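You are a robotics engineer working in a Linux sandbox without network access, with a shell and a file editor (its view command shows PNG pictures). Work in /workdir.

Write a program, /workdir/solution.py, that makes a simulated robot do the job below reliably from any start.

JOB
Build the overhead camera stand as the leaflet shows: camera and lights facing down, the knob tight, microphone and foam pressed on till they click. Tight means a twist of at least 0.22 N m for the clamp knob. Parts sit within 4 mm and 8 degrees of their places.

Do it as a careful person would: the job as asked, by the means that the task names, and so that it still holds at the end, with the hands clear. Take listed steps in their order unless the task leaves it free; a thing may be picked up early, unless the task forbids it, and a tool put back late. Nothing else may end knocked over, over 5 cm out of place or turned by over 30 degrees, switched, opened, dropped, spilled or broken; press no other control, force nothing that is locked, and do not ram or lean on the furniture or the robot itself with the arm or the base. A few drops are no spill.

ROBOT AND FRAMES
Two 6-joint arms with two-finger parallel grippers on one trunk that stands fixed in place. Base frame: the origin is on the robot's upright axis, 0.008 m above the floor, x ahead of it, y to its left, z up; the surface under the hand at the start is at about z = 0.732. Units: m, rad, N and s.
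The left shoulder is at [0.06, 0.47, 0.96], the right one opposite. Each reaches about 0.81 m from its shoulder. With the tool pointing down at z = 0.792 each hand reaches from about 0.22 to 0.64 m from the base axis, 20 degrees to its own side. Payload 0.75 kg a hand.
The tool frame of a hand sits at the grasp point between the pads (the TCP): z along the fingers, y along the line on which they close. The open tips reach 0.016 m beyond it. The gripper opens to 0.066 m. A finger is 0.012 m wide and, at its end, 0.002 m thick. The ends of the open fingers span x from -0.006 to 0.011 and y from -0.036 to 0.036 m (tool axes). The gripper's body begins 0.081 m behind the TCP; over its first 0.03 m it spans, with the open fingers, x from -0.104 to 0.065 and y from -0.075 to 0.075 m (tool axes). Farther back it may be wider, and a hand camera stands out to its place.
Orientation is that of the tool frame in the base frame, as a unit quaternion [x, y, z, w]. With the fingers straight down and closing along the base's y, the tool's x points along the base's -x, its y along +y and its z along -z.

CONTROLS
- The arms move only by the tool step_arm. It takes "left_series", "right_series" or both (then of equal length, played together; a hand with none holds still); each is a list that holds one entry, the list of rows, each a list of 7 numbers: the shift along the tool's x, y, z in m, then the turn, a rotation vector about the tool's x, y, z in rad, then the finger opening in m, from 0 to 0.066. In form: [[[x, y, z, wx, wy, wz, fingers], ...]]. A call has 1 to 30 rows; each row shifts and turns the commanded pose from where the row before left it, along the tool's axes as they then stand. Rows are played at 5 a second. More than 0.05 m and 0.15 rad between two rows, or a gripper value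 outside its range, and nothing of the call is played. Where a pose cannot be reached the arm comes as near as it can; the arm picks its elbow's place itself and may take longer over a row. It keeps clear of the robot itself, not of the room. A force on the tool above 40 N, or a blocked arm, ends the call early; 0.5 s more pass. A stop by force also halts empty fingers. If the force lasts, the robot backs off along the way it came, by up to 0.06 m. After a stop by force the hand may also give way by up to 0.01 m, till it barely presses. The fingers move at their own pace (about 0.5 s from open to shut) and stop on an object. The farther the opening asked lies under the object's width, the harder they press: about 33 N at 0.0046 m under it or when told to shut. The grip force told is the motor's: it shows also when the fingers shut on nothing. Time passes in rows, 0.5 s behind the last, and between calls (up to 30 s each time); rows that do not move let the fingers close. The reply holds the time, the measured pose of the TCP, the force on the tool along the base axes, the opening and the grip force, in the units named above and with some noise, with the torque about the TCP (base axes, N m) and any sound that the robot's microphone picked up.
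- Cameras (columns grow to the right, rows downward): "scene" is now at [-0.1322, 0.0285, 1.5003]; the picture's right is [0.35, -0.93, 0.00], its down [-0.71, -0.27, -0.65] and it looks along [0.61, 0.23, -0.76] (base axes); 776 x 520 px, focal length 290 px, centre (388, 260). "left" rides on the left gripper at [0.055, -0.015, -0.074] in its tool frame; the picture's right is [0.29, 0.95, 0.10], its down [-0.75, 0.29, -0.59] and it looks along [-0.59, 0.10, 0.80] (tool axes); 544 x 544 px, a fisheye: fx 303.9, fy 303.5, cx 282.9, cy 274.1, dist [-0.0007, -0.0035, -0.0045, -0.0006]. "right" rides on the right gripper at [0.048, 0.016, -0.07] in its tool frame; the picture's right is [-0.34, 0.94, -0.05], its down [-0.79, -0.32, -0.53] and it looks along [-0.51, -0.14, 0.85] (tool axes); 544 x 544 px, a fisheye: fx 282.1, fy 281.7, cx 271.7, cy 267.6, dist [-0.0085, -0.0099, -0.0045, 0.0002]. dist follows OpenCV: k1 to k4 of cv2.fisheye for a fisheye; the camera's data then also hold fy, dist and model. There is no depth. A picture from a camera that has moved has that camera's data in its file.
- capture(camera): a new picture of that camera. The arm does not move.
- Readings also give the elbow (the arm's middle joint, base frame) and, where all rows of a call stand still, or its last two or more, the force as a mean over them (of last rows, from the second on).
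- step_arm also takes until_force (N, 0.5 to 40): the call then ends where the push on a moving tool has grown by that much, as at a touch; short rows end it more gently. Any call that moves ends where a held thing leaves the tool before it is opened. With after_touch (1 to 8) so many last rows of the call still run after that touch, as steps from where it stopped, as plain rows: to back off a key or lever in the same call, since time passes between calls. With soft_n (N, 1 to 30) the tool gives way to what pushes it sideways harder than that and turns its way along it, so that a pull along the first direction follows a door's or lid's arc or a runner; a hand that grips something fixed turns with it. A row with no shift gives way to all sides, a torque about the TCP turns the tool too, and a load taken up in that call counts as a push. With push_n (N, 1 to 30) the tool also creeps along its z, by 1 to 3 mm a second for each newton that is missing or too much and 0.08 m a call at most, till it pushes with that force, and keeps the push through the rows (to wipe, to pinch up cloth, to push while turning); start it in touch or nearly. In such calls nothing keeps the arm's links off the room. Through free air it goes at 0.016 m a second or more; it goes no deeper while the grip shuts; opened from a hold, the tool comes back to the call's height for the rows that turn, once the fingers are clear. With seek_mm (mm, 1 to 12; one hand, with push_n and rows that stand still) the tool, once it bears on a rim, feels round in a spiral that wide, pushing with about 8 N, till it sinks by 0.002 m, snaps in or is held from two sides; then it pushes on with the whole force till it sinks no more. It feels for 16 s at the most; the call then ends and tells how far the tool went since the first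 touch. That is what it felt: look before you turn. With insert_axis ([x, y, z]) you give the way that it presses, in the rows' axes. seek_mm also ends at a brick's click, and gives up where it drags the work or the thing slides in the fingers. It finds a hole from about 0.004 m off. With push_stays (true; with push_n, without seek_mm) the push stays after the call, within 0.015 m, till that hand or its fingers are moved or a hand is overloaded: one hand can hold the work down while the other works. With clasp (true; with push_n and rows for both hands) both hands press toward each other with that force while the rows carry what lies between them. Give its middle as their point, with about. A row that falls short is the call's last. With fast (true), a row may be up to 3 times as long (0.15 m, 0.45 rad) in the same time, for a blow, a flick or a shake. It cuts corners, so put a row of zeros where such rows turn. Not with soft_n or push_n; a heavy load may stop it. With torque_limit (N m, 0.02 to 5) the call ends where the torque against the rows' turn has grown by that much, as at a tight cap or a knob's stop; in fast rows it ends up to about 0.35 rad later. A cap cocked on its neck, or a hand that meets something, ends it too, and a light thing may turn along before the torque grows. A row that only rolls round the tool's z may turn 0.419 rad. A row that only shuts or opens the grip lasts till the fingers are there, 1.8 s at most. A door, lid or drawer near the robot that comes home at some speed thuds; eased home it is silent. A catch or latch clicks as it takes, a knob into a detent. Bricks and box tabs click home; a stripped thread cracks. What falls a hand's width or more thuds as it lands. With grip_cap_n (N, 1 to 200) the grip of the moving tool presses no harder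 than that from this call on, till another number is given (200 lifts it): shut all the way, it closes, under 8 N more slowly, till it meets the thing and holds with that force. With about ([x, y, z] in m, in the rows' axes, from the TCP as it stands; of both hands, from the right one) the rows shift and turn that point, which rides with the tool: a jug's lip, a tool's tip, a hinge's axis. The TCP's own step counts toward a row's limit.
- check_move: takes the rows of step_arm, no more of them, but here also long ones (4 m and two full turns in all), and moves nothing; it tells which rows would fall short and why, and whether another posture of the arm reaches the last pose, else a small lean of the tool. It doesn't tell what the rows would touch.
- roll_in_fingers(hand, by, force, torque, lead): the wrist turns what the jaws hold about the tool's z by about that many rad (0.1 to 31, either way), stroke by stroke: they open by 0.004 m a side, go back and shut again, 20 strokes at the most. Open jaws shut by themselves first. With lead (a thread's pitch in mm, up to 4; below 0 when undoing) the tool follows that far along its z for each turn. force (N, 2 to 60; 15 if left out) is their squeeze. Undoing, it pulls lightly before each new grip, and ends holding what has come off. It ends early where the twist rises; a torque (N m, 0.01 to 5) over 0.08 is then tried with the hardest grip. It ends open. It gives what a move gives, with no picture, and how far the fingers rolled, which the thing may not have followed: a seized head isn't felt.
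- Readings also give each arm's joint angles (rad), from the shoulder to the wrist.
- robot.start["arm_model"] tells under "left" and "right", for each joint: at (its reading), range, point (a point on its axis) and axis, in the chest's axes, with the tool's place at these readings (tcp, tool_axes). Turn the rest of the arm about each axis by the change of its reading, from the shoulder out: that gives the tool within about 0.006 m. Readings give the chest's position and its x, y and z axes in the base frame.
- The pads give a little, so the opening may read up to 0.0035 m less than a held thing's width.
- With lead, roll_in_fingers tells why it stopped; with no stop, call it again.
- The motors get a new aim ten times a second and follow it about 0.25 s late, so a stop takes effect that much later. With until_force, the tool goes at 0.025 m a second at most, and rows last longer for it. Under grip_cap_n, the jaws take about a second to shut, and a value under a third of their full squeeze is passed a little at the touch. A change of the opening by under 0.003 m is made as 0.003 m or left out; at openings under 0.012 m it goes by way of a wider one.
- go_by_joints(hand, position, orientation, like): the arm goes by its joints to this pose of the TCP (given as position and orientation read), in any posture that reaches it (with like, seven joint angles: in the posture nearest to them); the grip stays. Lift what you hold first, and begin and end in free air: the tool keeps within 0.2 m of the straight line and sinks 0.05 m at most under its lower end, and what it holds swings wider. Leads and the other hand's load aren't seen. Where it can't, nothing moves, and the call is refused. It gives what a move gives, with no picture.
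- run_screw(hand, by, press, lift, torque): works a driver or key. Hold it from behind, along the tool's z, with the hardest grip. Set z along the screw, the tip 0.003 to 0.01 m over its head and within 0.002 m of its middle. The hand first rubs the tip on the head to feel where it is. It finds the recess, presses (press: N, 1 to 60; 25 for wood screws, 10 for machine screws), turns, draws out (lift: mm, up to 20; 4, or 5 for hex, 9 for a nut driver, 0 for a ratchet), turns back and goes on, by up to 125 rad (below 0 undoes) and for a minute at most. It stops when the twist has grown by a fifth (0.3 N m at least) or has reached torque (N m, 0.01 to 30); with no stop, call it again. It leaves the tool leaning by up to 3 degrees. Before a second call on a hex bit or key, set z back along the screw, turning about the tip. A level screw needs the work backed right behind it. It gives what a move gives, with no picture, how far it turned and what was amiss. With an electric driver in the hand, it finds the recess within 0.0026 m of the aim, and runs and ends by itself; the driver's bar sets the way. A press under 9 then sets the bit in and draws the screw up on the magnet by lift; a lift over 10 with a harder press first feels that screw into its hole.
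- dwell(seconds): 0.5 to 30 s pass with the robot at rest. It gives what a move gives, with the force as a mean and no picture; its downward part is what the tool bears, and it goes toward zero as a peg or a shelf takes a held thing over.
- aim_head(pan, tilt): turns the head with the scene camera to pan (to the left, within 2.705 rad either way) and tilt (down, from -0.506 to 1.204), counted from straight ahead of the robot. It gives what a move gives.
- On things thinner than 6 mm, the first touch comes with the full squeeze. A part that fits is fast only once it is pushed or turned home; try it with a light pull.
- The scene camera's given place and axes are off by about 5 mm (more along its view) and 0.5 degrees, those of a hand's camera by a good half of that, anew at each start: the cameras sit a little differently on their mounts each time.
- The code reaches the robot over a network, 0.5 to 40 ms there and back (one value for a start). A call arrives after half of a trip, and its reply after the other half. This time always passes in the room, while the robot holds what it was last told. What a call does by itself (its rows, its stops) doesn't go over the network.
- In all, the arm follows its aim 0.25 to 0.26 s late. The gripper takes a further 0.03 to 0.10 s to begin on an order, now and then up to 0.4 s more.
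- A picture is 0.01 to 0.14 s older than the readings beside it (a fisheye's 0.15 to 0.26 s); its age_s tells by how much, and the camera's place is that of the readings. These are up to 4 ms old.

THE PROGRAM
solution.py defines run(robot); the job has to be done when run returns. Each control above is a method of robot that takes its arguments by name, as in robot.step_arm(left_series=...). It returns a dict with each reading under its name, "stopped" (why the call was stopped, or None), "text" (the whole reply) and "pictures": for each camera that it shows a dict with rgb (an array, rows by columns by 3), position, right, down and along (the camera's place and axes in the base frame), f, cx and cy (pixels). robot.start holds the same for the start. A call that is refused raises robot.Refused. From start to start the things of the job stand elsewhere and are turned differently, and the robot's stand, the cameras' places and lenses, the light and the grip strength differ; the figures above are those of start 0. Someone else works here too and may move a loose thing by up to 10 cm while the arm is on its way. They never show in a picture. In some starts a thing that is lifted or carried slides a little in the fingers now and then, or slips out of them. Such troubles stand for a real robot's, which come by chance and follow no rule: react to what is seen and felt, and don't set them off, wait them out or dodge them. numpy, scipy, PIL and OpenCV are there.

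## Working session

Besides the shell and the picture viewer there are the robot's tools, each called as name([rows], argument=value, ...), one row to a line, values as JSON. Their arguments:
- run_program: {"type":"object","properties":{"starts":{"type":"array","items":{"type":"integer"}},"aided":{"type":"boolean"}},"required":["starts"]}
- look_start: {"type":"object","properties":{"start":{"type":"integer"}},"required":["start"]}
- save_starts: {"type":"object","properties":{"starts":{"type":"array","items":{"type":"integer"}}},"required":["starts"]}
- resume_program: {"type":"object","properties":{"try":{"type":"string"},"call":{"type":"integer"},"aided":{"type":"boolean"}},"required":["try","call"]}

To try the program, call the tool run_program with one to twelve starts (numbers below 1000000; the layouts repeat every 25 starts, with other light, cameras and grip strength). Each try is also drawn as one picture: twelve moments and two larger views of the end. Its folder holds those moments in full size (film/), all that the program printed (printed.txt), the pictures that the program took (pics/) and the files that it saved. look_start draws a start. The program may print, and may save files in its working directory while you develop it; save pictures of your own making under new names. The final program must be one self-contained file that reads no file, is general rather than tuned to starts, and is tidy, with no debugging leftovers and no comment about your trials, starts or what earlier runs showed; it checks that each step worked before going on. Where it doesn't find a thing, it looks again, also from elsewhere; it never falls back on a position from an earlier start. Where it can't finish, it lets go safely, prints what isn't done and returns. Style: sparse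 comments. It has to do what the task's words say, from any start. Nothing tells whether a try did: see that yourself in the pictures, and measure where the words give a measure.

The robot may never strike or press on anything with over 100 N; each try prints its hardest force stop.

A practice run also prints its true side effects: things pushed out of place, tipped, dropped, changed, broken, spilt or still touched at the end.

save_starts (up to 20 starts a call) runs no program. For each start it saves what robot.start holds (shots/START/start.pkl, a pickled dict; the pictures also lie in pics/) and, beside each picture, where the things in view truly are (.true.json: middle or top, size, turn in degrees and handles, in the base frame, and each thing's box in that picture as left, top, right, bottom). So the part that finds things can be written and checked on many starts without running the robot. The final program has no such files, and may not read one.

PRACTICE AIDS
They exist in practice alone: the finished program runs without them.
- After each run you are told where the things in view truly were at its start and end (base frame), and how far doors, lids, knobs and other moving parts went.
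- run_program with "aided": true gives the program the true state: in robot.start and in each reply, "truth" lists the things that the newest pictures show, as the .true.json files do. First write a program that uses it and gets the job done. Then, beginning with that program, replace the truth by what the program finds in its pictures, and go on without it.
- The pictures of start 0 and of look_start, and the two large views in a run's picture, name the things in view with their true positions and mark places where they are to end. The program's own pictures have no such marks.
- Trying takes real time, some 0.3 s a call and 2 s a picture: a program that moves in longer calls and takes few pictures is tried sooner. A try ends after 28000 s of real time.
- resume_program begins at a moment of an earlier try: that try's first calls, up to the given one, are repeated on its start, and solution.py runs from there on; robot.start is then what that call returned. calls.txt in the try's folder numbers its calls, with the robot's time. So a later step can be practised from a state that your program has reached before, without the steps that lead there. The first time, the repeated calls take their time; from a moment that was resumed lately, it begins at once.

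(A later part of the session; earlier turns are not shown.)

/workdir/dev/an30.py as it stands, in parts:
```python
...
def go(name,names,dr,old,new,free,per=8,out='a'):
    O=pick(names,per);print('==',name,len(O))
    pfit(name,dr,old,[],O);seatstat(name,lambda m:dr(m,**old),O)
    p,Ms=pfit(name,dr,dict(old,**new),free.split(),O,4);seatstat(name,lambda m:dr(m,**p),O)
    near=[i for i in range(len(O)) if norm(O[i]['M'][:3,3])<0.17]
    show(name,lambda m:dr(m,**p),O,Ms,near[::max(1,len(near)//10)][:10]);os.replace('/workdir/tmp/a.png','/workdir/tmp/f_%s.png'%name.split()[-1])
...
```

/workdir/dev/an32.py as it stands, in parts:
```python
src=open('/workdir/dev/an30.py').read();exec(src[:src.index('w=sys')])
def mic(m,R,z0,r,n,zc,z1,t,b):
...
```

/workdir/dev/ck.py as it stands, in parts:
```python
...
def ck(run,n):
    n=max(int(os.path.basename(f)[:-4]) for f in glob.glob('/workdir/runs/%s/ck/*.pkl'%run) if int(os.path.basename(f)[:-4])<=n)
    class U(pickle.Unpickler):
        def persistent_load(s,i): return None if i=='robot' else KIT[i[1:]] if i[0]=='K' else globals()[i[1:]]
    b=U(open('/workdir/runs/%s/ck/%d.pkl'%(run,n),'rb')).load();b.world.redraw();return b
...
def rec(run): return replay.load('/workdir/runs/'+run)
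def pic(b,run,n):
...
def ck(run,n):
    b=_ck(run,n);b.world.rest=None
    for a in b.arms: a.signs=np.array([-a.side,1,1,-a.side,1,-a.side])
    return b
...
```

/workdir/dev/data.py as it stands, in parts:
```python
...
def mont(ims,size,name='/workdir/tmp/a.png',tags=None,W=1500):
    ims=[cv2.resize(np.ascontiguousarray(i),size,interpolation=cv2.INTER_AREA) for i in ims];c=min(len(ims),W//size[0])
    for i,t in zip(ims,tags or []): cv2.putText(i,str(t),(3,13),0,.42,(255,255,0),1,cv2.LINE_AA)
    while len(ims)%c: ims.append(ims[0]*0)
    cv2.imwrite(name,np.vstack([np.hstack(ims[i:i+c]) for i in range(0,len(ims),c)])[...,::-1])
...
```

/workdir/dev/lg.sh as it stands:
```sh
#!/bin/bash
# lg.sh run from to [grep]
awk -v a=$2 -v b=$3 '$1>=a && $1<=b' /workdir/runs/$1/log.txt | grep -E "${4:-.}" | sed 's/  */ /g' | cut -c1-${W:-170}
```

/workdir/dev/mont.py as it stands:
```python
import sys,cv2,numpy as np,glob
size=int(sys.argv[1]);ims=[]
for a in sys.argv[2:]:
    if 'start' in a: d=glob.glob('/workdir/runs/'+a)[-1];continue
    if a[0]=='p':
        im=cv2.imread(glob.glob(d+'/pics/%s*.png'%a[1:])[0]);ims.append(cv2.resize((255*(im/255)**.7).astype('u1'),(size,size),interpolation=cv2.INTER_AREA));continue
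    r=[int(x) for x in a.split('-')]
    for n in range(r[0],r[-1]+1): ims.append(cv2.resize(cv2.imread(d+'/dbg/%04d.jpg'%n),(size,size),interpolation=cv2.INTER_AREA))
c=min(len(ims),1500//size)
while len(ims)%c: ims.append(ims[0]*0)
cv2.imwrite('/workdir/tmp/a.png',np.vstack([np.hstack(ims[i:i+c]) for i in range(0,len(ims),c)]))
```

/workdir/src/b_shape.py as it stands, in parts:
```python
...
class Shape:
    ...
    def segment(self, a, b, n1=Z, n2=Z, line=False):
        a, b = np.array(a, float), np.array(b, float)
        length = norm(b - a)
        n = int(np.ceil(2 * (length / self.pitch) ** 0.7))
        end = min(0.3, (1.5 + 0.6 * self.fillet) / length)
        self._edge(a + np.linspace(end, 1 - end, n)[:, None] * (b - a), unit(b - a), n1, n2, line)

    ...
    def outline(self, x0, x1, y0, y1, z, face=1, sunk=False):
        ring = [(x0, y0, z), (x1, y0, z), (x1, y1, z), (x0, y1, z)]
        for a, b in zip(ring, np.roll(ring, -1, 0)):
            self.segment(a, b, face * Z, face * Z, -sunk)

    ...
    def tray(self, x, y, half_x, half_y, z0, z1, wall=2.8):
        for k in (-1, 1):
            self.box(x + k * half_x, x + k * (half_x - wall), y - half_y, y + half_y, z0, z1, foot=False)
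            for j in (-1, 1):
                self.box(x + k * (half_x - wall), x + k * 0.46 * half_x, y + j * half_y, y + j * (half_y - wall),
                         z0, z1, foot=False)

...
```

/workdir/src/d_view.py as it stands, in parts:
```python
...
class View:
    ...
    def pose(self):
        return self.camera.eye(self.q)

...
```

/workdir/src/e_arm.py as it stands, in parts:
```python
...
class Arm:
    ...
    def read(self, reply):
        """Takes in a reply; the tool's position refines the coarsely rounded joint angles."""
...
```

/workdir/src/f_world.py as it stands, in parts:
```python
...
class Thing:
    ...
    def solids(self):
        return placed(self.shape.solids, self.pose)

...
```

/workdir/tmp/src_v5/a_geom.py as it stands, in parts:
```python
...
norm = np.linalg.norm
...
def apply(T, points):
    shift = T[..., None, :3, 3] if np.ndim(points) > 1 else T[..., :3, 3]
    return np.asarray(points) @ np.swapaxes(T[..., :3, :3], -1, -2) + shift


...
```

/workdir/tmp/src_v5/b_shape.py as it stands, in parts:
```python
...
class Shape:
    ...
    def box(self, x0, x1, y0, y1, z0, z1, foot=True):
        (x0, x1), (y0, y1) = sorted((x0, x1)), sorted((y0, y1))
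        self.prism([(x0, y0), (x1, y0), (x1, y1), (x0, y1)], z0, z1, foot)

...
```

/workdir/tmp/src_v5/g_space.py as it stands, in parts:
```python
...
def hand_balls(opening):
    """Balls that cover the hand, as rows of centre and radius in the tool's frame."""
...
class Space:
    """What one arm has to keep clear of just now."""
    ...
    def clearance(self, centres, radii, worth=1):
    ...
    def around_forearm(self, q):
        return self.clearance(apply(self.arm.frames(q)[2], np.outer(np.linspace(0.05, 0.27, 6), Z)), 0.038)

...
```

View /workdir/tmp/a.png

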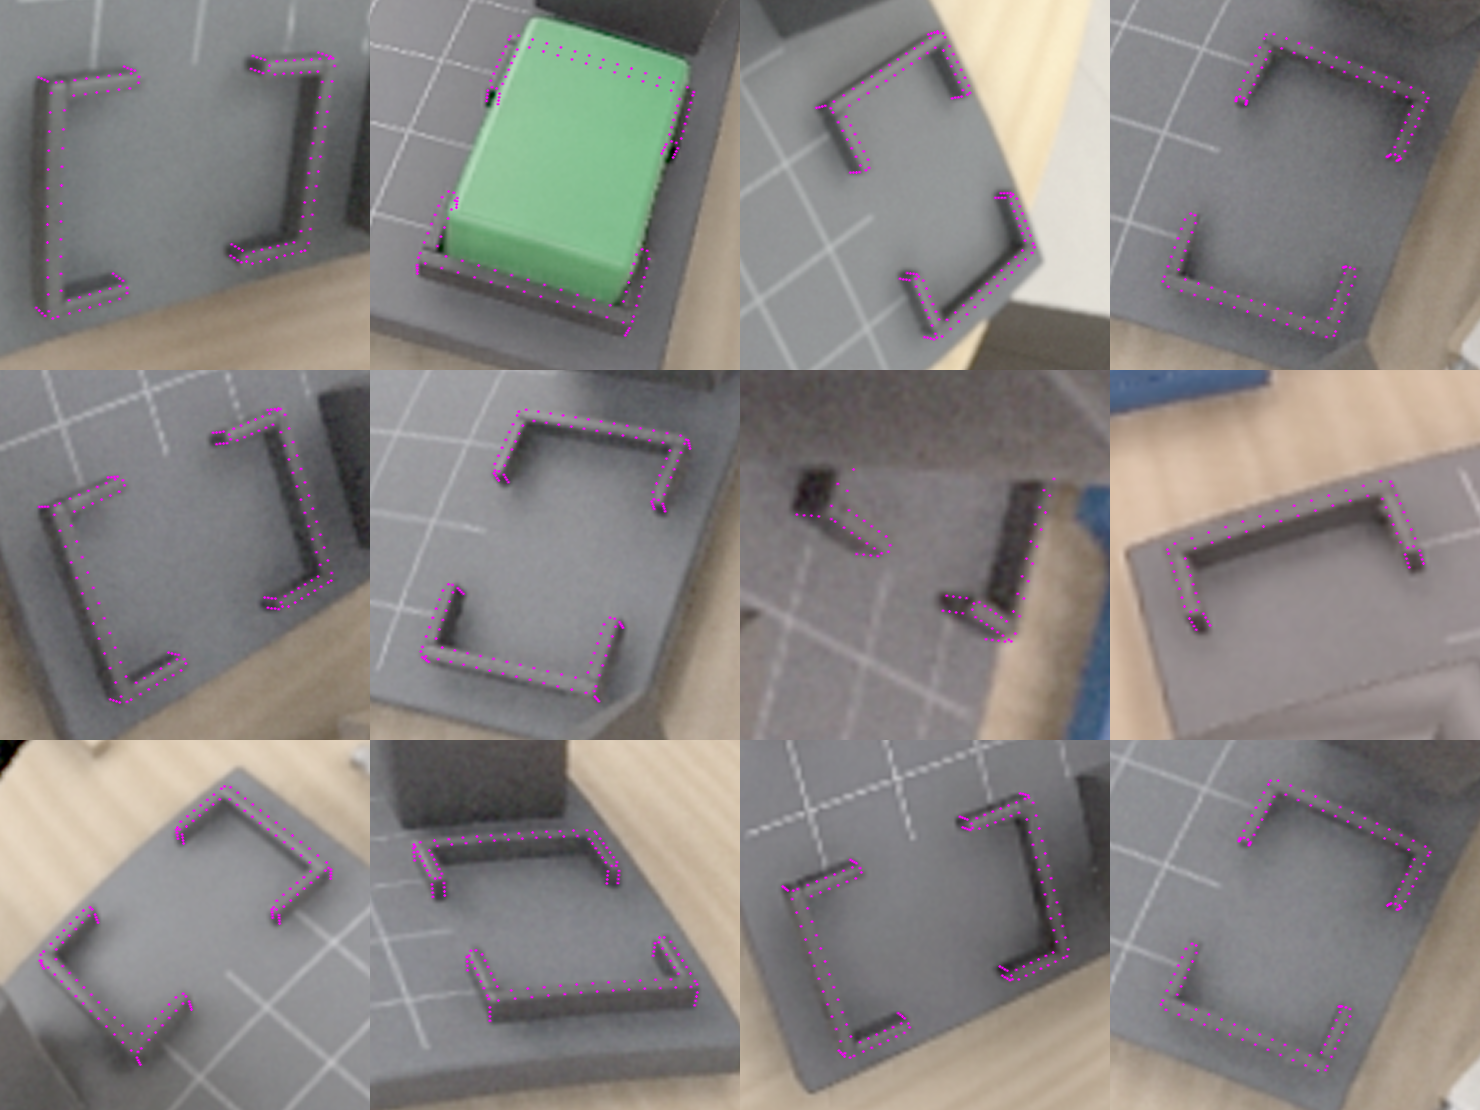

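```bash
cd /workdir && cat > dev/an34.py <<'EOF'
src=open('/workdir/dev/an30.py').read();exec(src[:src.index('w=sys')])
def seatstat(*a): pass
def base(m,a,y0,y1,z0,z1,r,s,sz,sr,sf,h,hz,tx,ty,ta,tb,tz,tw,tf,tr):
    m.fillet=r;m.box(-a,a,y0,y1,z0,z1);m.solids[-1]=m.solids[-1]+[0,0,0,.002];m.fillet=sr;m.box(-s,s,-s,s,sf,sz,foot=False);m.fillet=0;m.outline(-s-.1,s+.1,-s-.1,s+.1,sf);m.outline(-h,h,-h,h,hz,sunk=True)
    for x in range(-80, 81, 20): m.segment((x, -144, 12), (x, -20, 12), line=True)
    for y in range(-132, -31, 20): m.segment((-92, y, 12), (92, y, 12), line=True)
    for k in(-1,1):
        for A,B in((ta+.1,tb+.1),(ta-tw-.1,tb-tw-.1)):
            m.segment((tx+k*A,ty-B,tf),(tx+k*A,ty+B,tf))
            for j in(-1,1): m.segment((tx+k*A,ty+j*B,tf),(tx+k*13,ty+j*B,tf))
    m.fillet=tr;m.tray(tx,ty,ta,tb,tf,tz,tw)
w=sys.argv[1:]
D=[o for o in D if (norm(apply(o['M'],[.06,0,.015]))<.19)==('near' in w)]
go('base',['base'],base,dict(a=100,y0=-152,y1=28,z0=2,z1=12,r=1.5,s=18.8,sz=67.5,sr=1,sf=12,h=10.1,hz=66.1,tx=62,ty=0,ta=28.5,tb=19.5,tz=18.6,tw=2.9,tf=12,tr=1),{},'a y0 y1 z0 z1 r s sz sr sf tx ty ta tb tz tw tf',14)
EOF
(python3 dev/an34.py near > tmp/o1.txt 2>&1 & python3 dev/an34.py far > tmp/o2.txt 2>&1; wait); cat tmp/o1.txt tmp/o2.txt | grep -v "^[12] " | grep score; cat runs/021_start59/printed.txt | head; ls -la /workdir | head -30
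```

```text
0 score 0.721 {}
0 score 0.721 {'a': 99.89, 'y0': -151.77, 'y1': 27.76, 'z0': 1.91, 'z1': 12.16, 'r': 1.72, 's': 18.8, 'sz': 67.65, 'sr': 1.01, 'sf': 13.14, 'tx': 61.91, 'ty': -0.18, 'ta': 28.64, 'tb': 19.59, 'tz': 18.8, 'tw': 2.84, 'tf': 12.63}
3 score 0.739 {'a': 99.84, 'y0': -151.68, 'y1': 27.63, 'z0': 1.94, 'z1': 12.16, 'r': 1.49, 's': 18.85, 'sz': 67.74, 'sr': 1.25, 'sf': 12.97, 'tx': 61.9, 'ty': -0.22, 'ta': 28.6, 'tb': 19.59, 'tz': 18.78, 'tw': 2.78, 'tf': 12.5}
0 score 0.741 {}
0 score 0.741 {'a': 100.14, 'y0': -152.0, 'y1': 28.05, 'z0': 1.95, 'z1': 11.84, 'r': 1.58, 's': 18.81, 'sz': 67.66, 'sr': 1.04, 'sf': 12.75, 'tx': 61.95, 'ty': -0.14, 'ta': 28.55, 'tb': 19.75, 'tz': 18.55, 'tw': 2.9, 'tf': 12.49}
3 score 0.751 {'a': 100.14, 'y0': -151.99, 'y1': 28.06, 'z0': 1.99, 'z1': 11.82, 'r': 1.51, 's': 18.8, 'sz': 67.64, 'sr': 1.02, 'sf': 12.59, 'tx': 61.94, 'ty': -0.17, 'ta': 28.51, 'tb': 19.78, 'tz': 18.47, 'tw': 2.85, 'tf': 12.44}
The stand is built.
total 160
drwxr-xr-x 10 agent agent   4096 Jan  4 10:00 .
drwxr-xr-x 22 root  root    4096 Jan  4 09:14 ..
drwxr-xr-x  2 agent agent   4096 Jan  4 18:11 __pycache__
drwxr-xr-x  3 agent agent   4096 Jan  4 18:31 dev
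-rwxr-xr-x  1 agent agent    109 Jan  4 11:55 mk.sh
drwxr-xr-x  2 agent agent   4096 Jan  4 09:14 pics
drwxr-xr-x 64 agent agent   4096 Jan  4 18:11 runs
drwxr-xr-x 27 agent agent   4096 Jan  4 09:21 shots
-rw-r--r--  1 agent agent 115339 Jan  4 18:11 solution.py
drwxr-xr-x  2 agent agent   4096 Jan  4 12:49 src
drwxr-xr-x  3 agent agent   4096 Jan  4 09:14 start0
drwxr-xr-x  7 agent agent   4096 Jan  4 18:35 tmp
```

```bash
cd /workdir && for r in runs/019* runs/020* runs/021*; do grep " press " $r/log.txt | sed 's/[][]/ /g' | awk -v r=${r#runs/} '{if($4==6) printf "\n%s ",r; printf "%s:%s/%s/%.0f(%.0f)%s ",$4,$5,$6,$7/17.5,$11,$14}'; done | cut -c1-200; echo; grep -h "TROUBLE" runs/019*/log.txt runs/020*/log.txt runs/021*/log.txt | cut -d' ' -f3- | sed 's/[0-9.]\+/N/g' | cut -c1-80| sort | uniq -c | sort -rn
```

```text
019_start0 6:2.2/0.0/1(11) 10:1.1/0.8/1(14) 14:0.7/-0.1/1(16)snap 
019_start12 6:1.2/1.8/1(10) 10:0.4/0.4/1(14)snap 
020_start21 6:1.1/1.7/1(10) 10:0.1/1.4/1(13)snap 
020_start3 6:1.8/2.6/1(10) 10:0.4/1.7/1(13) 14:0.8/1.7/1(16) 18:2.5/-0.2/1(19)snap 
021_start51 6:1.0/1.5/0(11) 10:1.2/-0.3/1(16)snap 
021_start51 6:0.3/-0.2/1(9)snap 
021_start55 6:1.1/2.6/1(10) 10:0.5/1.3/0(13) 14:2.1/0.8/1(15) 18:4.0/0.1/2(18)snap 
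021_start56 6:0.7/1.9/1(9) 10:0.2/1.7/1(12) 14:1.4/-0.1/2(17)snap 
021_start56 6:1.0/9.6/0(10) 10:4.1/5.6/1(10) 14:7.6/-0.3/2(14) 18:12.2/-2.3/4(18) 22:25.9/-25.8/8(12)thud 26:50.8/-67.0/14(8) 30:57.2/-72.2/15(20) 34:58.2/-72.9/16(27) 38:59.0/-73.3/16(33) 
021_start58 6:1.5/1.4/1(8) 10:0.7/-0.0/1(12) 14:0.4/-0.0/2(16) 18:2.4/-0.8/3(21)snap 
021_start59 6:1.3/2.2/1(10) 10:1.2/0.6/1(12)snap 
021_start63 6:2.0/1.1/1(10) 10:1.8/1.5/1(14) 14:1.6/1.3/2(16) 18:0.3/-0.5/2(21)snap 
021_start72 6:1.9/2.0/1(10) 10:1.6/0.7/1(13) 14:2.0/1.0/2(15) 18:2.3/-1.0/2(19)snap 

     46 the stand isn't where it was
     24 no free way for the left arm
     23 the battery doesn't go in
     19 the first light doesn't go in
     13 no grasp brings it to its place
      5 the battery or its place has shifted
      3 the second light doesn't go in
      3 the right arm stopped: stopped in row N (right hand): the held thing left the to
      3 the right arm stopped: stopped in row N (right hand): the force on the tool pass
      2 the washer isn't where it was
      2 the spacer or its place has shifted
      2 the post isn't where it was
      2 the left arm stopped: stopped in row N (left hand): the held thing left the tool
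      2 the knob isn't where it was
      2 the first light or its place has shifted
      1 the washer doesn't go in
      1 the right arm's move was refused: row N steps farther than a row can; nothing mo
      1 the right arm can't reach there
      1 the microphone or its place has shifted
      1 the knob doesn't go in
      1 the foam or its place has shifted
      1 the fingers met something at the battery
      1 the fingers didn't close well on the microphone
      1 the camera isn't where it was
      1 the boom isn't where it was
      1 the battery isn't where it was
```

```bash
cd /workdir && W=130 dev/lg.sh 021_start53 1385 1401 "battery|misfit|TROU"; W=130 dev/lg.sh 021_start53 1660 1760 "battery|misfit|TROU|plan|FORCE|EVENT"; echo;  W=130 dev/lg.sh 021_start56 1026 1129 "battery|misfit|TROU|plan|FORCE|EVENT|at part|closed" | head -40
```

```text
1391 see 1137 r battery track ok 0.76 n38 s1 [0.4 -0.0 -0.0 -10.8 2.1 -2.5]
1396 see 1144 r battery track ok 0.79 n35 s0 [0.1 -0.0 0.0 -5.7 2.3 -0.0]
1400 see 1157 r battery track ok 0.60 n142 s2 [-1.7 0.3 -0.5 15.0 18.0 1.2]
1400 see 1158 r battery rival BAD 0.61 n142 s0 [-2.0 0.4 -0.5 18.6 18.7 2.1]
1401 see 1165 l battery track ok 0.47 n129 s2 [0.8 -0.3 0.4 -5.0 -1.0 7.0]
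1401 see 1166 l battery rival BAD 0.60 n85 s0 [6.4 1.2 -1.2 -86.4 21.7 321.2]
1401 misfit battery 0.9 -0.2 1.2
1401 misfit battery 0.9 -0.2 1.2
1663 see 1457 r battery track ok 0.79 n22 s0 [-0.2 -0.2 0.4 0.7 -3.0 18.9]
1664 see 1467 l battery track BAD 0.38 n163 s1 [-0.1 -0.4 0.1 2.8 3.3 -17.3]
1664 misfit camera 0.7 -1.0 2.3
1664 misfit camera 0.7 -1.0 2.3
1674 see 1483 l battery track BAD 0.29 n137 s3 [-0.4 0.3 0.6 9.4 0.9 1.7]
1674 see 1484 l battery rival BAD 0.37 n147 s0 [-5.0 -1.8 6.7 66.1 43.1 -4.7]
1675 see 1495 r battery track BAD 0.27 n86 s2 [-0.3 -0.3 0.3 -1.3 -2.4 -24.0]
1675 see 1496 r battery rival BAD 0.38 n115 s0 [0.9 -2.1 7.4 -129.4 -4.8 15.4]
1680 see 1507 l battery track BAD 0.36 n154 s2 [0.0 -0.3 -0.2 12.9 -7.1 -2.0]
1680 see 1508 l battery rival BAD 0.42 n153 s0 [0.3 3.2 -1.6 22.5 -25.8 -32.9]
1685 see 1511 r battery track BAD 0.41 n142 s7 [-0.5 0.2 -0.7 -0.7 -12.1 -21.7]
1685 see 1512 r battery rival BAD 0.44 n141 s0 [-1.4 0.3 -1.5 3.7 -7.8 -23.2]
1690 see 1523 l battery track BAD 0.39 n154 s1 [0.0 -0.4 -0.1 3.1 -4.3 -13.0]
1690 see 1524 l battery rival BAD 0.42 n152 s0 [0.2 2.5 -2.4 10.4 -26.3 -34.7]
1695 see 1527 r battery track BAD 0.39 n142 s10 [-0.3 0.3 -0.8 -5.8 -21.4 -23.2]
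1695 see 1528 r battery rival BAD 0.43 n141 s0 [-1.0 0.3 -1.9 2.0 -16.4 -24.6]
1707 misfit first light 0.9 -0.3 2.4
1714 misfit second light 2.7 1.3 3.2
1724 misfit weight 0.5 -0.3 0.2
1736 misfit camera 0.4 0.3 0.3
1739 lead [0.523 -0.105 0.755] ((0.7 battery))
1742 see 1644 r battery recognise foot 18 ok 0.87 n98 s0 
1742 ===== battery t 2443 cpu 236
1745 see 1647 r battery recognise foot 19 ok 0.95 n99 s0 [-1.2 -0.6 -1.4 -1.8 -1.9 0.8]
1748 see 1650 r battery track ok 0.63 n117 s8 [-0.4 -1.0 0.0 13.7 -10.8 -9.2]
1748 plan battery ((right [0.523 -0.104 0.771] lean 37 w 31 4.6) (right [0.486 -0.232 0.767] lean 52 w 31 4.2) (right [0.486 -0.23
1752 see 1651 r battery track ok 0.63 n91 s2 [0.5 0.2 -0.4 -36.6 -3.3 3.6]
1753 FORCE right (-19.2 -23.3 22.1)
1754 see 1652 r battery track ok 0.74 n116 s3 [1.0 1.8 -0.0 -15.3 -9.3 -9.6]
1755 EVENT None stopped in row 6 (right hand): the force on the tool passed its limit at 40 N (the readings are from after the sto
1756 TROUBLE the right arm stopped: stopped in row 6 (right hand): the force on the tool passed its limit at 40 N (the readings ar
1759 ===== battery t 2470 cpu 242

1026 misfit knob 0.7 -0.1 0.2
1026 ===== battery t 1580 cpu 150
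1031 see 571 r battery recognise foot 4 ok 0.81 n166 s0 [-2.7 3.9 0.6 57.9 15.8 1.1]
1034 see 575 r battery track ok 0.79 n166 s5 [0.9 0.4 0.0 -25.1 -11.7 1.3]
1034 plan battery ((right [0.698 -0.128 0.746] lean 37 w 41 2.9) (right [0.479 -0.134 0.749] lean 38 w 41 2.2) (right [0.479 -0.13
1038 see 576 r battery track ok 0.67 n201 s2 [1.6 -1.1 0.0 -13.8 -10.3 -6.6]
1040 see 577 r battery track ok 0.56 n201 s0 [0.4 -0.2 0.2 -3.9 -6.7 -4.7]
1041 r at part [-0.3 0.2 0.7 2.5 -1.8 -2.7] F [-6.9 -4.1 1.2] w 55.7 
1042 r closed 41.2 F [-1.000 -0.300 0.800] w 29.4 
1044 see 578 r battery track BAD 0.21 n134 s16 [1.8 -0.8 4.7 60.8 41.9 13.4]
1044 see 579 r battery rival ok 0.69 n129 s0 [2.2 -8.4 3.9 59.8 56.4 -423.4]
1044 in hand vs plan [1.1 -6.7 4.7 60.6 56.2 -423.5]
1044 plan battery ((right [0.502 -0.133 0.749] lean 42 w 41 3) (right [0.502 -0.133 0.749] lean 52 w 47 6.5) (right [0.567 -0.014 
1047 see 580 r battery track ok 0.52 n124 s4 [0.5 1.0 -0.2 -5.4 -6.4 -5.5]
1047 see 581 r battery rival BAD 0.90 n47 s0 [2.3 -0.9 -15.3 -10.0 584.6 -37.6]
1054 ===== battery t 1627 cpu 154
1058 see 585 r battery recognise foot 4 ok 0.78 n172 s0 [1.0 -2.3 -4.9 39.7 36.9 -32.5]
1061 see 588 r battery track ok 0.70 n201 s19 [1.4 0.6 2.0 10.4 -9.5 -3.6]
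1061 plan battery ((right [0.507 -0.131 0.749] lean 51 w 47 4.3) (right [0.566 -0.015 0.762] lean 52 w 47 11))
1066 see 589 r battery track ok 0.74 n172 s4 [-0.2 -2.1 -0.8 -25.1 -10.3 6.6]
1068 see 590 r battery track ok 0.72 n172 s1 [-1.3 -1.2 -0.9 -2.7 -5.7 1.3]
1069 TROUBLE the fingers met something at the battery
1072 ===== battery t 1654 cpu 156
1076 see 593 r battery recognise foot 5 ok 0.77 n172 s0 [0.6 1.0 -0.1 -4.1 -3.9 3.4]
1079 see 597 r battery track ok 0.71 n201 s9 [1.3 -0.2 -0.5 0.0 20.8 -13.3]
1079 plan battery ((right [0.509 -0.130 0.747] lean 52 w 47 6.7) (right [0.567 -0.015 0.762] lean 52 w 47 10.9))
1083 see 598 r battery track ok 0.75 n172 s1 [1.0 -0.7 0.8 -4.8 -9.6 12.3]
1085 see 599 r battery track ok 0.71 n172 s1 [-1.1 0.2 -0.4 5.2 -6.5 -2.9]
1090 FORCE right (-7.7 -5.7 19)
1090 r at part [0.2 -1.1 -2.3 -3.6 7.1 -0.4] F [-7.7 -5.7 19.0] w 61.1 
1091 FORCE right (-8 -6.7 22.9)
1091 r closed 47.1 F [-8.0 -6.7 22.9] w 46.1 
1093 see 600 r battery track ok 0.66 n144 s4 [2.9 0.8 1.2 7.8 -3.0 -4.7]
1093 in hand vs plan [0.1 1.6 -1.8 18.3 -5.5 -11.9]
1093 plan battery ((right [0.567 -0.015 0.762] lean 53 w 47 12.1))
1098 see 601 r battery track ok 0.55 n138 s0 [-0.1 -0.3 0.1 9.8 9.0 -2.3]
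1098 see 602 r battery rival BAD 0.57 n142 s0 [-0.2 0.0 -0.3 -33.2 10.3 4.2]
1101 see 605 r battery track ok 0.59 n145 s0 [-0.0 0.1 -0.3 2.2 1.3 2.9]
1101 see 606 r battery rival BAD 0.59 n143 s0 [-0.0 0.2 -0.1 -34.1 3.3 7.3]
1114 see 609 r battery track ok 0.55 n130 s0 [-0.0 -0.0 0.1 -1.0 5.4 -2.3]
```

```bash
cd /workdir && python3 dev/mont.py 300 021_start53 1165 1483 1507 1511 1644 && cp tmp/a.png tmp/a1.png; cat > dev/an36.py <<'EOF'
exec(open('/workdir/dev/ck.py').read())
b=ck('021_start56',1054);ims=[pic(b,'021_start56',n).rgb for n in(1061,1068,1085)]
mont(ims,(500,500));cv2.imwrite('/workdir/tmp/a.png',np.vstack([cv2.imread('/workdir/tmp/a1.png'),cv2.imread('/workdir/tmp/a.png')]))
R=rec('021_start56')
b=ck('021_start56',1072);a=b.arms[1]
for n in list(range(1064,1072))+list(range(1084,1093)):
    if 'right_wrist_force' in R[n][2]:
        a.read(R[n][2]);sp=Space(b.world,a,[b.things['battery']],True);balls=hand_balls(a.width);c=sp.clearance(apply(a.pose,balls[:,:3])[:,None],balls[:,3:]);print(n,R[n][0],a.force,a.torque,a.pinch,'%.1f'%(c.min()*1e3),balls[c.argmin()]*1e3,'%.1f'%(sp.around_forearm(a.q)*1e3))
print(b.base.pose[:3,3],b.board.pose[:3,3])
EOF
python3 dev/an36.py
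```

```text
1064 step_arm [1.1 1.5 1.1] [-0.06  0.04  0.03] [ 0.46 -0.15  0.79] 27.7 [ -1.44 -32.32  15.6    0.41] 51.3
1065 go_by_joints [ 1.   1.4 -0.3] [-0.02 -0.03  0.01] [ 0.46 -0.15  0.79] 27.6 [ -1.44 -32.32  15.6    0.41] 51.2
1067 step_arm [-3.5 -1.9  2.1] [ 0.   -0.05 -0.05] [ 0.48 -0.14  0.78] 15.3 [ -5.13 -36.93   5.     0.76] 53.4
1069 step_arm [-7.7 -5.5 10.2] [-0.69  1.41  0.1 ] [ 0.5  -0.13  0.76] 3.6 [ -86.  -12. -115.   24.] 62.0
1070 go_by_joints [-7.4 -4.2 11.3] [-0.68  1.39  0.12] [ 0.5  -0.13  0.76] 3.5 [ -86.  -12. -115.   24.] 62.0
1071 go_by_joints [0.5 0.  0.7] [-0.01  0.07  0.  ] [ 0.5  -0.14  0.76] 3.6 [ -86.  -12. -115.   24.] 62.0
1084 step_arm [-2.5 -1.   0.9] [ 0.04 -0.04  0.  ] [ 0.48 -0.14  0.78] 13.8 [ -5.13 -36.93   5.     0.76] 53.9
1086 step_arm [-5.4 -3.8  6.9] [-0.3   0.62  0.03] [ 0.5  -0.13  0.76] 3.6 [ -86.  -12. -115.   24.] 62.0
1087 step_arm [-3.5 -1.6  8.8] [-0.56  1.14  0.11] [ 0.5  -0.13  0.76] 3.5 [ -86.  -12. -115.   24.] 62.0
1088 step_arm [-4.1 -2.3 13. ] [-0.79  1.81  0.1 ] [ 0.5  -0.13  0.76] 3.5 [ -86.  -12. -115.   24.] 62.0
1089 step_arm [-6.6 -4.5 15.2] [-0.88  1.86  0.12] [ 0.5  -0.13  0.76] 3.4 [ -86.  -12. -115.   24.] 62.0
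1090 step_arm [-7.7 -5.7 19. ] [-1.26  2.7   0.35] [ 0.5  -0.13  0.76] 3.4 [ -86.  -12. -115.   24.] 62.0
1091 step_arm [-8.  -6.7 22.9] [-1.66  3.31  0.37] [ 0.5  -0.13  0.76] 3.4 [ -86.  -12. -115.   24.] 62.0
1092 step_arm [ 3.2  1.7 -3.7] [ 0.01 -0.03 -0.01] [ 0.5  -0.13  0.78] 10.3 [ -86.   12. -115.   24.] 62.0
[0.56 0.04 0.75] [0.54 0.05 0.75]
```

View /workdir/tmp/a.png

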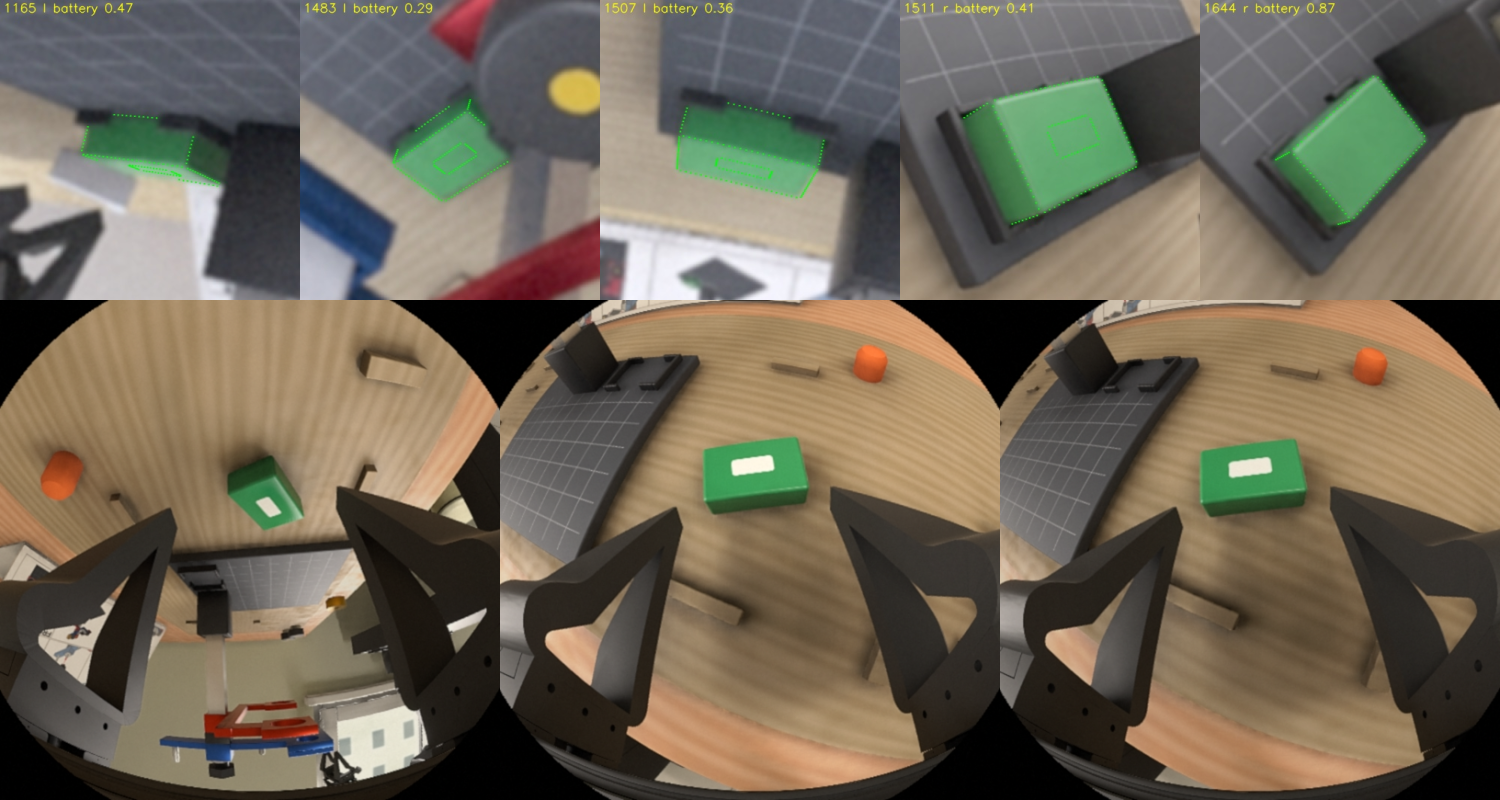

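```bash
cd /workdir && W=200 dev/lg.sh 021_start53 797 872 "battery|misfit|TROU|plan|FORCE|EVENT|closed| h "; n=$(dev/lg.sh 021_start53 797 866 "see .* battery" | cut -d' ' -f3 | head -15 | tr '\n' ' '); python3 dev/mont.py 300 021_start53 $n
```

```text
797 misfit knob 0.4 -0.4 0.3
797 ===== battery t 1197 cpu 93
802 see 531 r battery recognise foot -2 ok 0.77 n84 s0 [-0.7 -1.0 0.6 3139.8 -9.9 -26.8]
805 see 536 r battery track ok 0.55 n130 s26 [-0.6 -1.2 -2.3 -84.6 -13.8 -0.1]
805 plan battery ((right [0.347 -0.229 0.757] lean 30 w 31 7) (right [0.488 -0.232 0.767] lean 52 w 31 4.1) (right [0.488 -0.232 0.767] lean 30 w 31 1.3) (right [0.523 -0.107 0.756] lean 60 w 31 5.3))
810 see 537 r battery track ok 0.76 n124 s18 [-1.8 -2.2 1.6 76.2 7.3 -6.9]
812 see 538 r battery track ok 0.55 n124 s3 [-0.9 0.2 -0.1 29.1 -12.4 2.9]
817 r closed 30.66 F [-0.500 -0.300 0.100] w 29.6 
819 see 539 r battery track ok 0.53 n112 s2 [1.6 -0.2 -1.5 1.2 6.1 7.3]
819 see 540 r battery rival BAD 0.52 n113 s0 [1.6 -0.2 -1.5 0.9 6.3 7.7]
819 in hand vs plan [1.3 -0.0 -0.8 -4.5 5.7 3.4]
819 plan battery ((right [0.488 -0.232 0.767] lean 52 w 31 4.1) (right [0.488 -0.232 0.767] lean 30 w 31 1.4) (right [0.523 -0.107 0.756] lean 60 w 31 5.3))
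822 see 541 r battery track ok 0.50 n111 s1 [0.3 0.3 -0.2 -3.8 6.3 -10.7]
822 see 542 r battery rival BAD 0.52 n111 s0 [0.3 0.3 -0.2 -4.7 6.6 -14.0]
824 r h 11.8 [-0.2 -1.9 -1.7 -4.8 0.9 -0.4] F [-2.2 -2.3 1.5] w 29.6 
825 r h 5.5 [0.2 -0.2 -1.2 -5.4 -0.9 3.7] F [-1.9 -0.5 0.8] w 29.6 
826 r h -1.3 [-0.9 -1.0 -2.1 -9.1 4.7 4.8] F [-1.3 -1.7 2.3] w 29.6 
827 r h -3.3 [-0.5 -0.5 -2.0 -5.9 3.0 3.5] F [-1.7 -1.5 -0.1] w 29.6 
828 r h -5.3 [-1.3 -1.3 -3.3 -7.3 3.9 4.1] F [-2.7 -2.0 3.9] w 29.6 
831 ===== battery t 1253 cpu 101
835 see 550 r battery recognise foot 4 ok 0.69 n117 s0 [-2.3 -2.7 0.7 -41.5 5.9 -17.5]
838 see 554 r battery track ok 0.47 n201 s23 [2.9 0.4 -0.8 59.2 -23.3 13.0]
838 plan battery ((right [0.490 -0.229 0.765] lean 31 w 31 2.2) (right [0.524 -0.107 0.756] lean 60 w 31 5.1))
842 see 555 r battery track ok 0.56 n166 s7 [-1.2 1.7 -1.4 -10.4 30.6 7.5]
844 see 556 r battery track ok 0.68 n66 s0 [0.4 0.1 0.5 3.5 6.9 -6.3]
850 r closed 30.66 F [-0.900 0.000 -0.200] w 29.6 
852 see 557 r battery track ok 0.80 n58 s1 [1.8 -0.4 -0.0 3.5 3.2 -13.2]
852 in hand vs plan [1.0 -0.0 -0.0 4.7 -0.7 -4.8]
852 plan battery ((right [0.524 -0.107 0.756] lean 60 w 31 5.1))
856 see 558 r battery track ok 0.58 n58 s0 [0.5 -0.3 0.1 -0.8 2.3 5.1]
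856 see 559 r battery rival ok 0.77 n58 s0 [3.3 -3.6 -0.1 -26.1 -37.9 149.6]
861 see 566 r battery track ok 0.65 n58 s2 [0.7 -0.6 0.4 -3.6 15.3 22.7]
862 see 576 l battery track BAD 0.30 n139 s5 [0.1 -0.3 1.9 0.1 47.7 1.9]
872 r h 3.6 [-1.9 -0.2 -2.6 -4.8 2.5 2.8] F [-1.7 -1.5 3.4] w 29.6 
```

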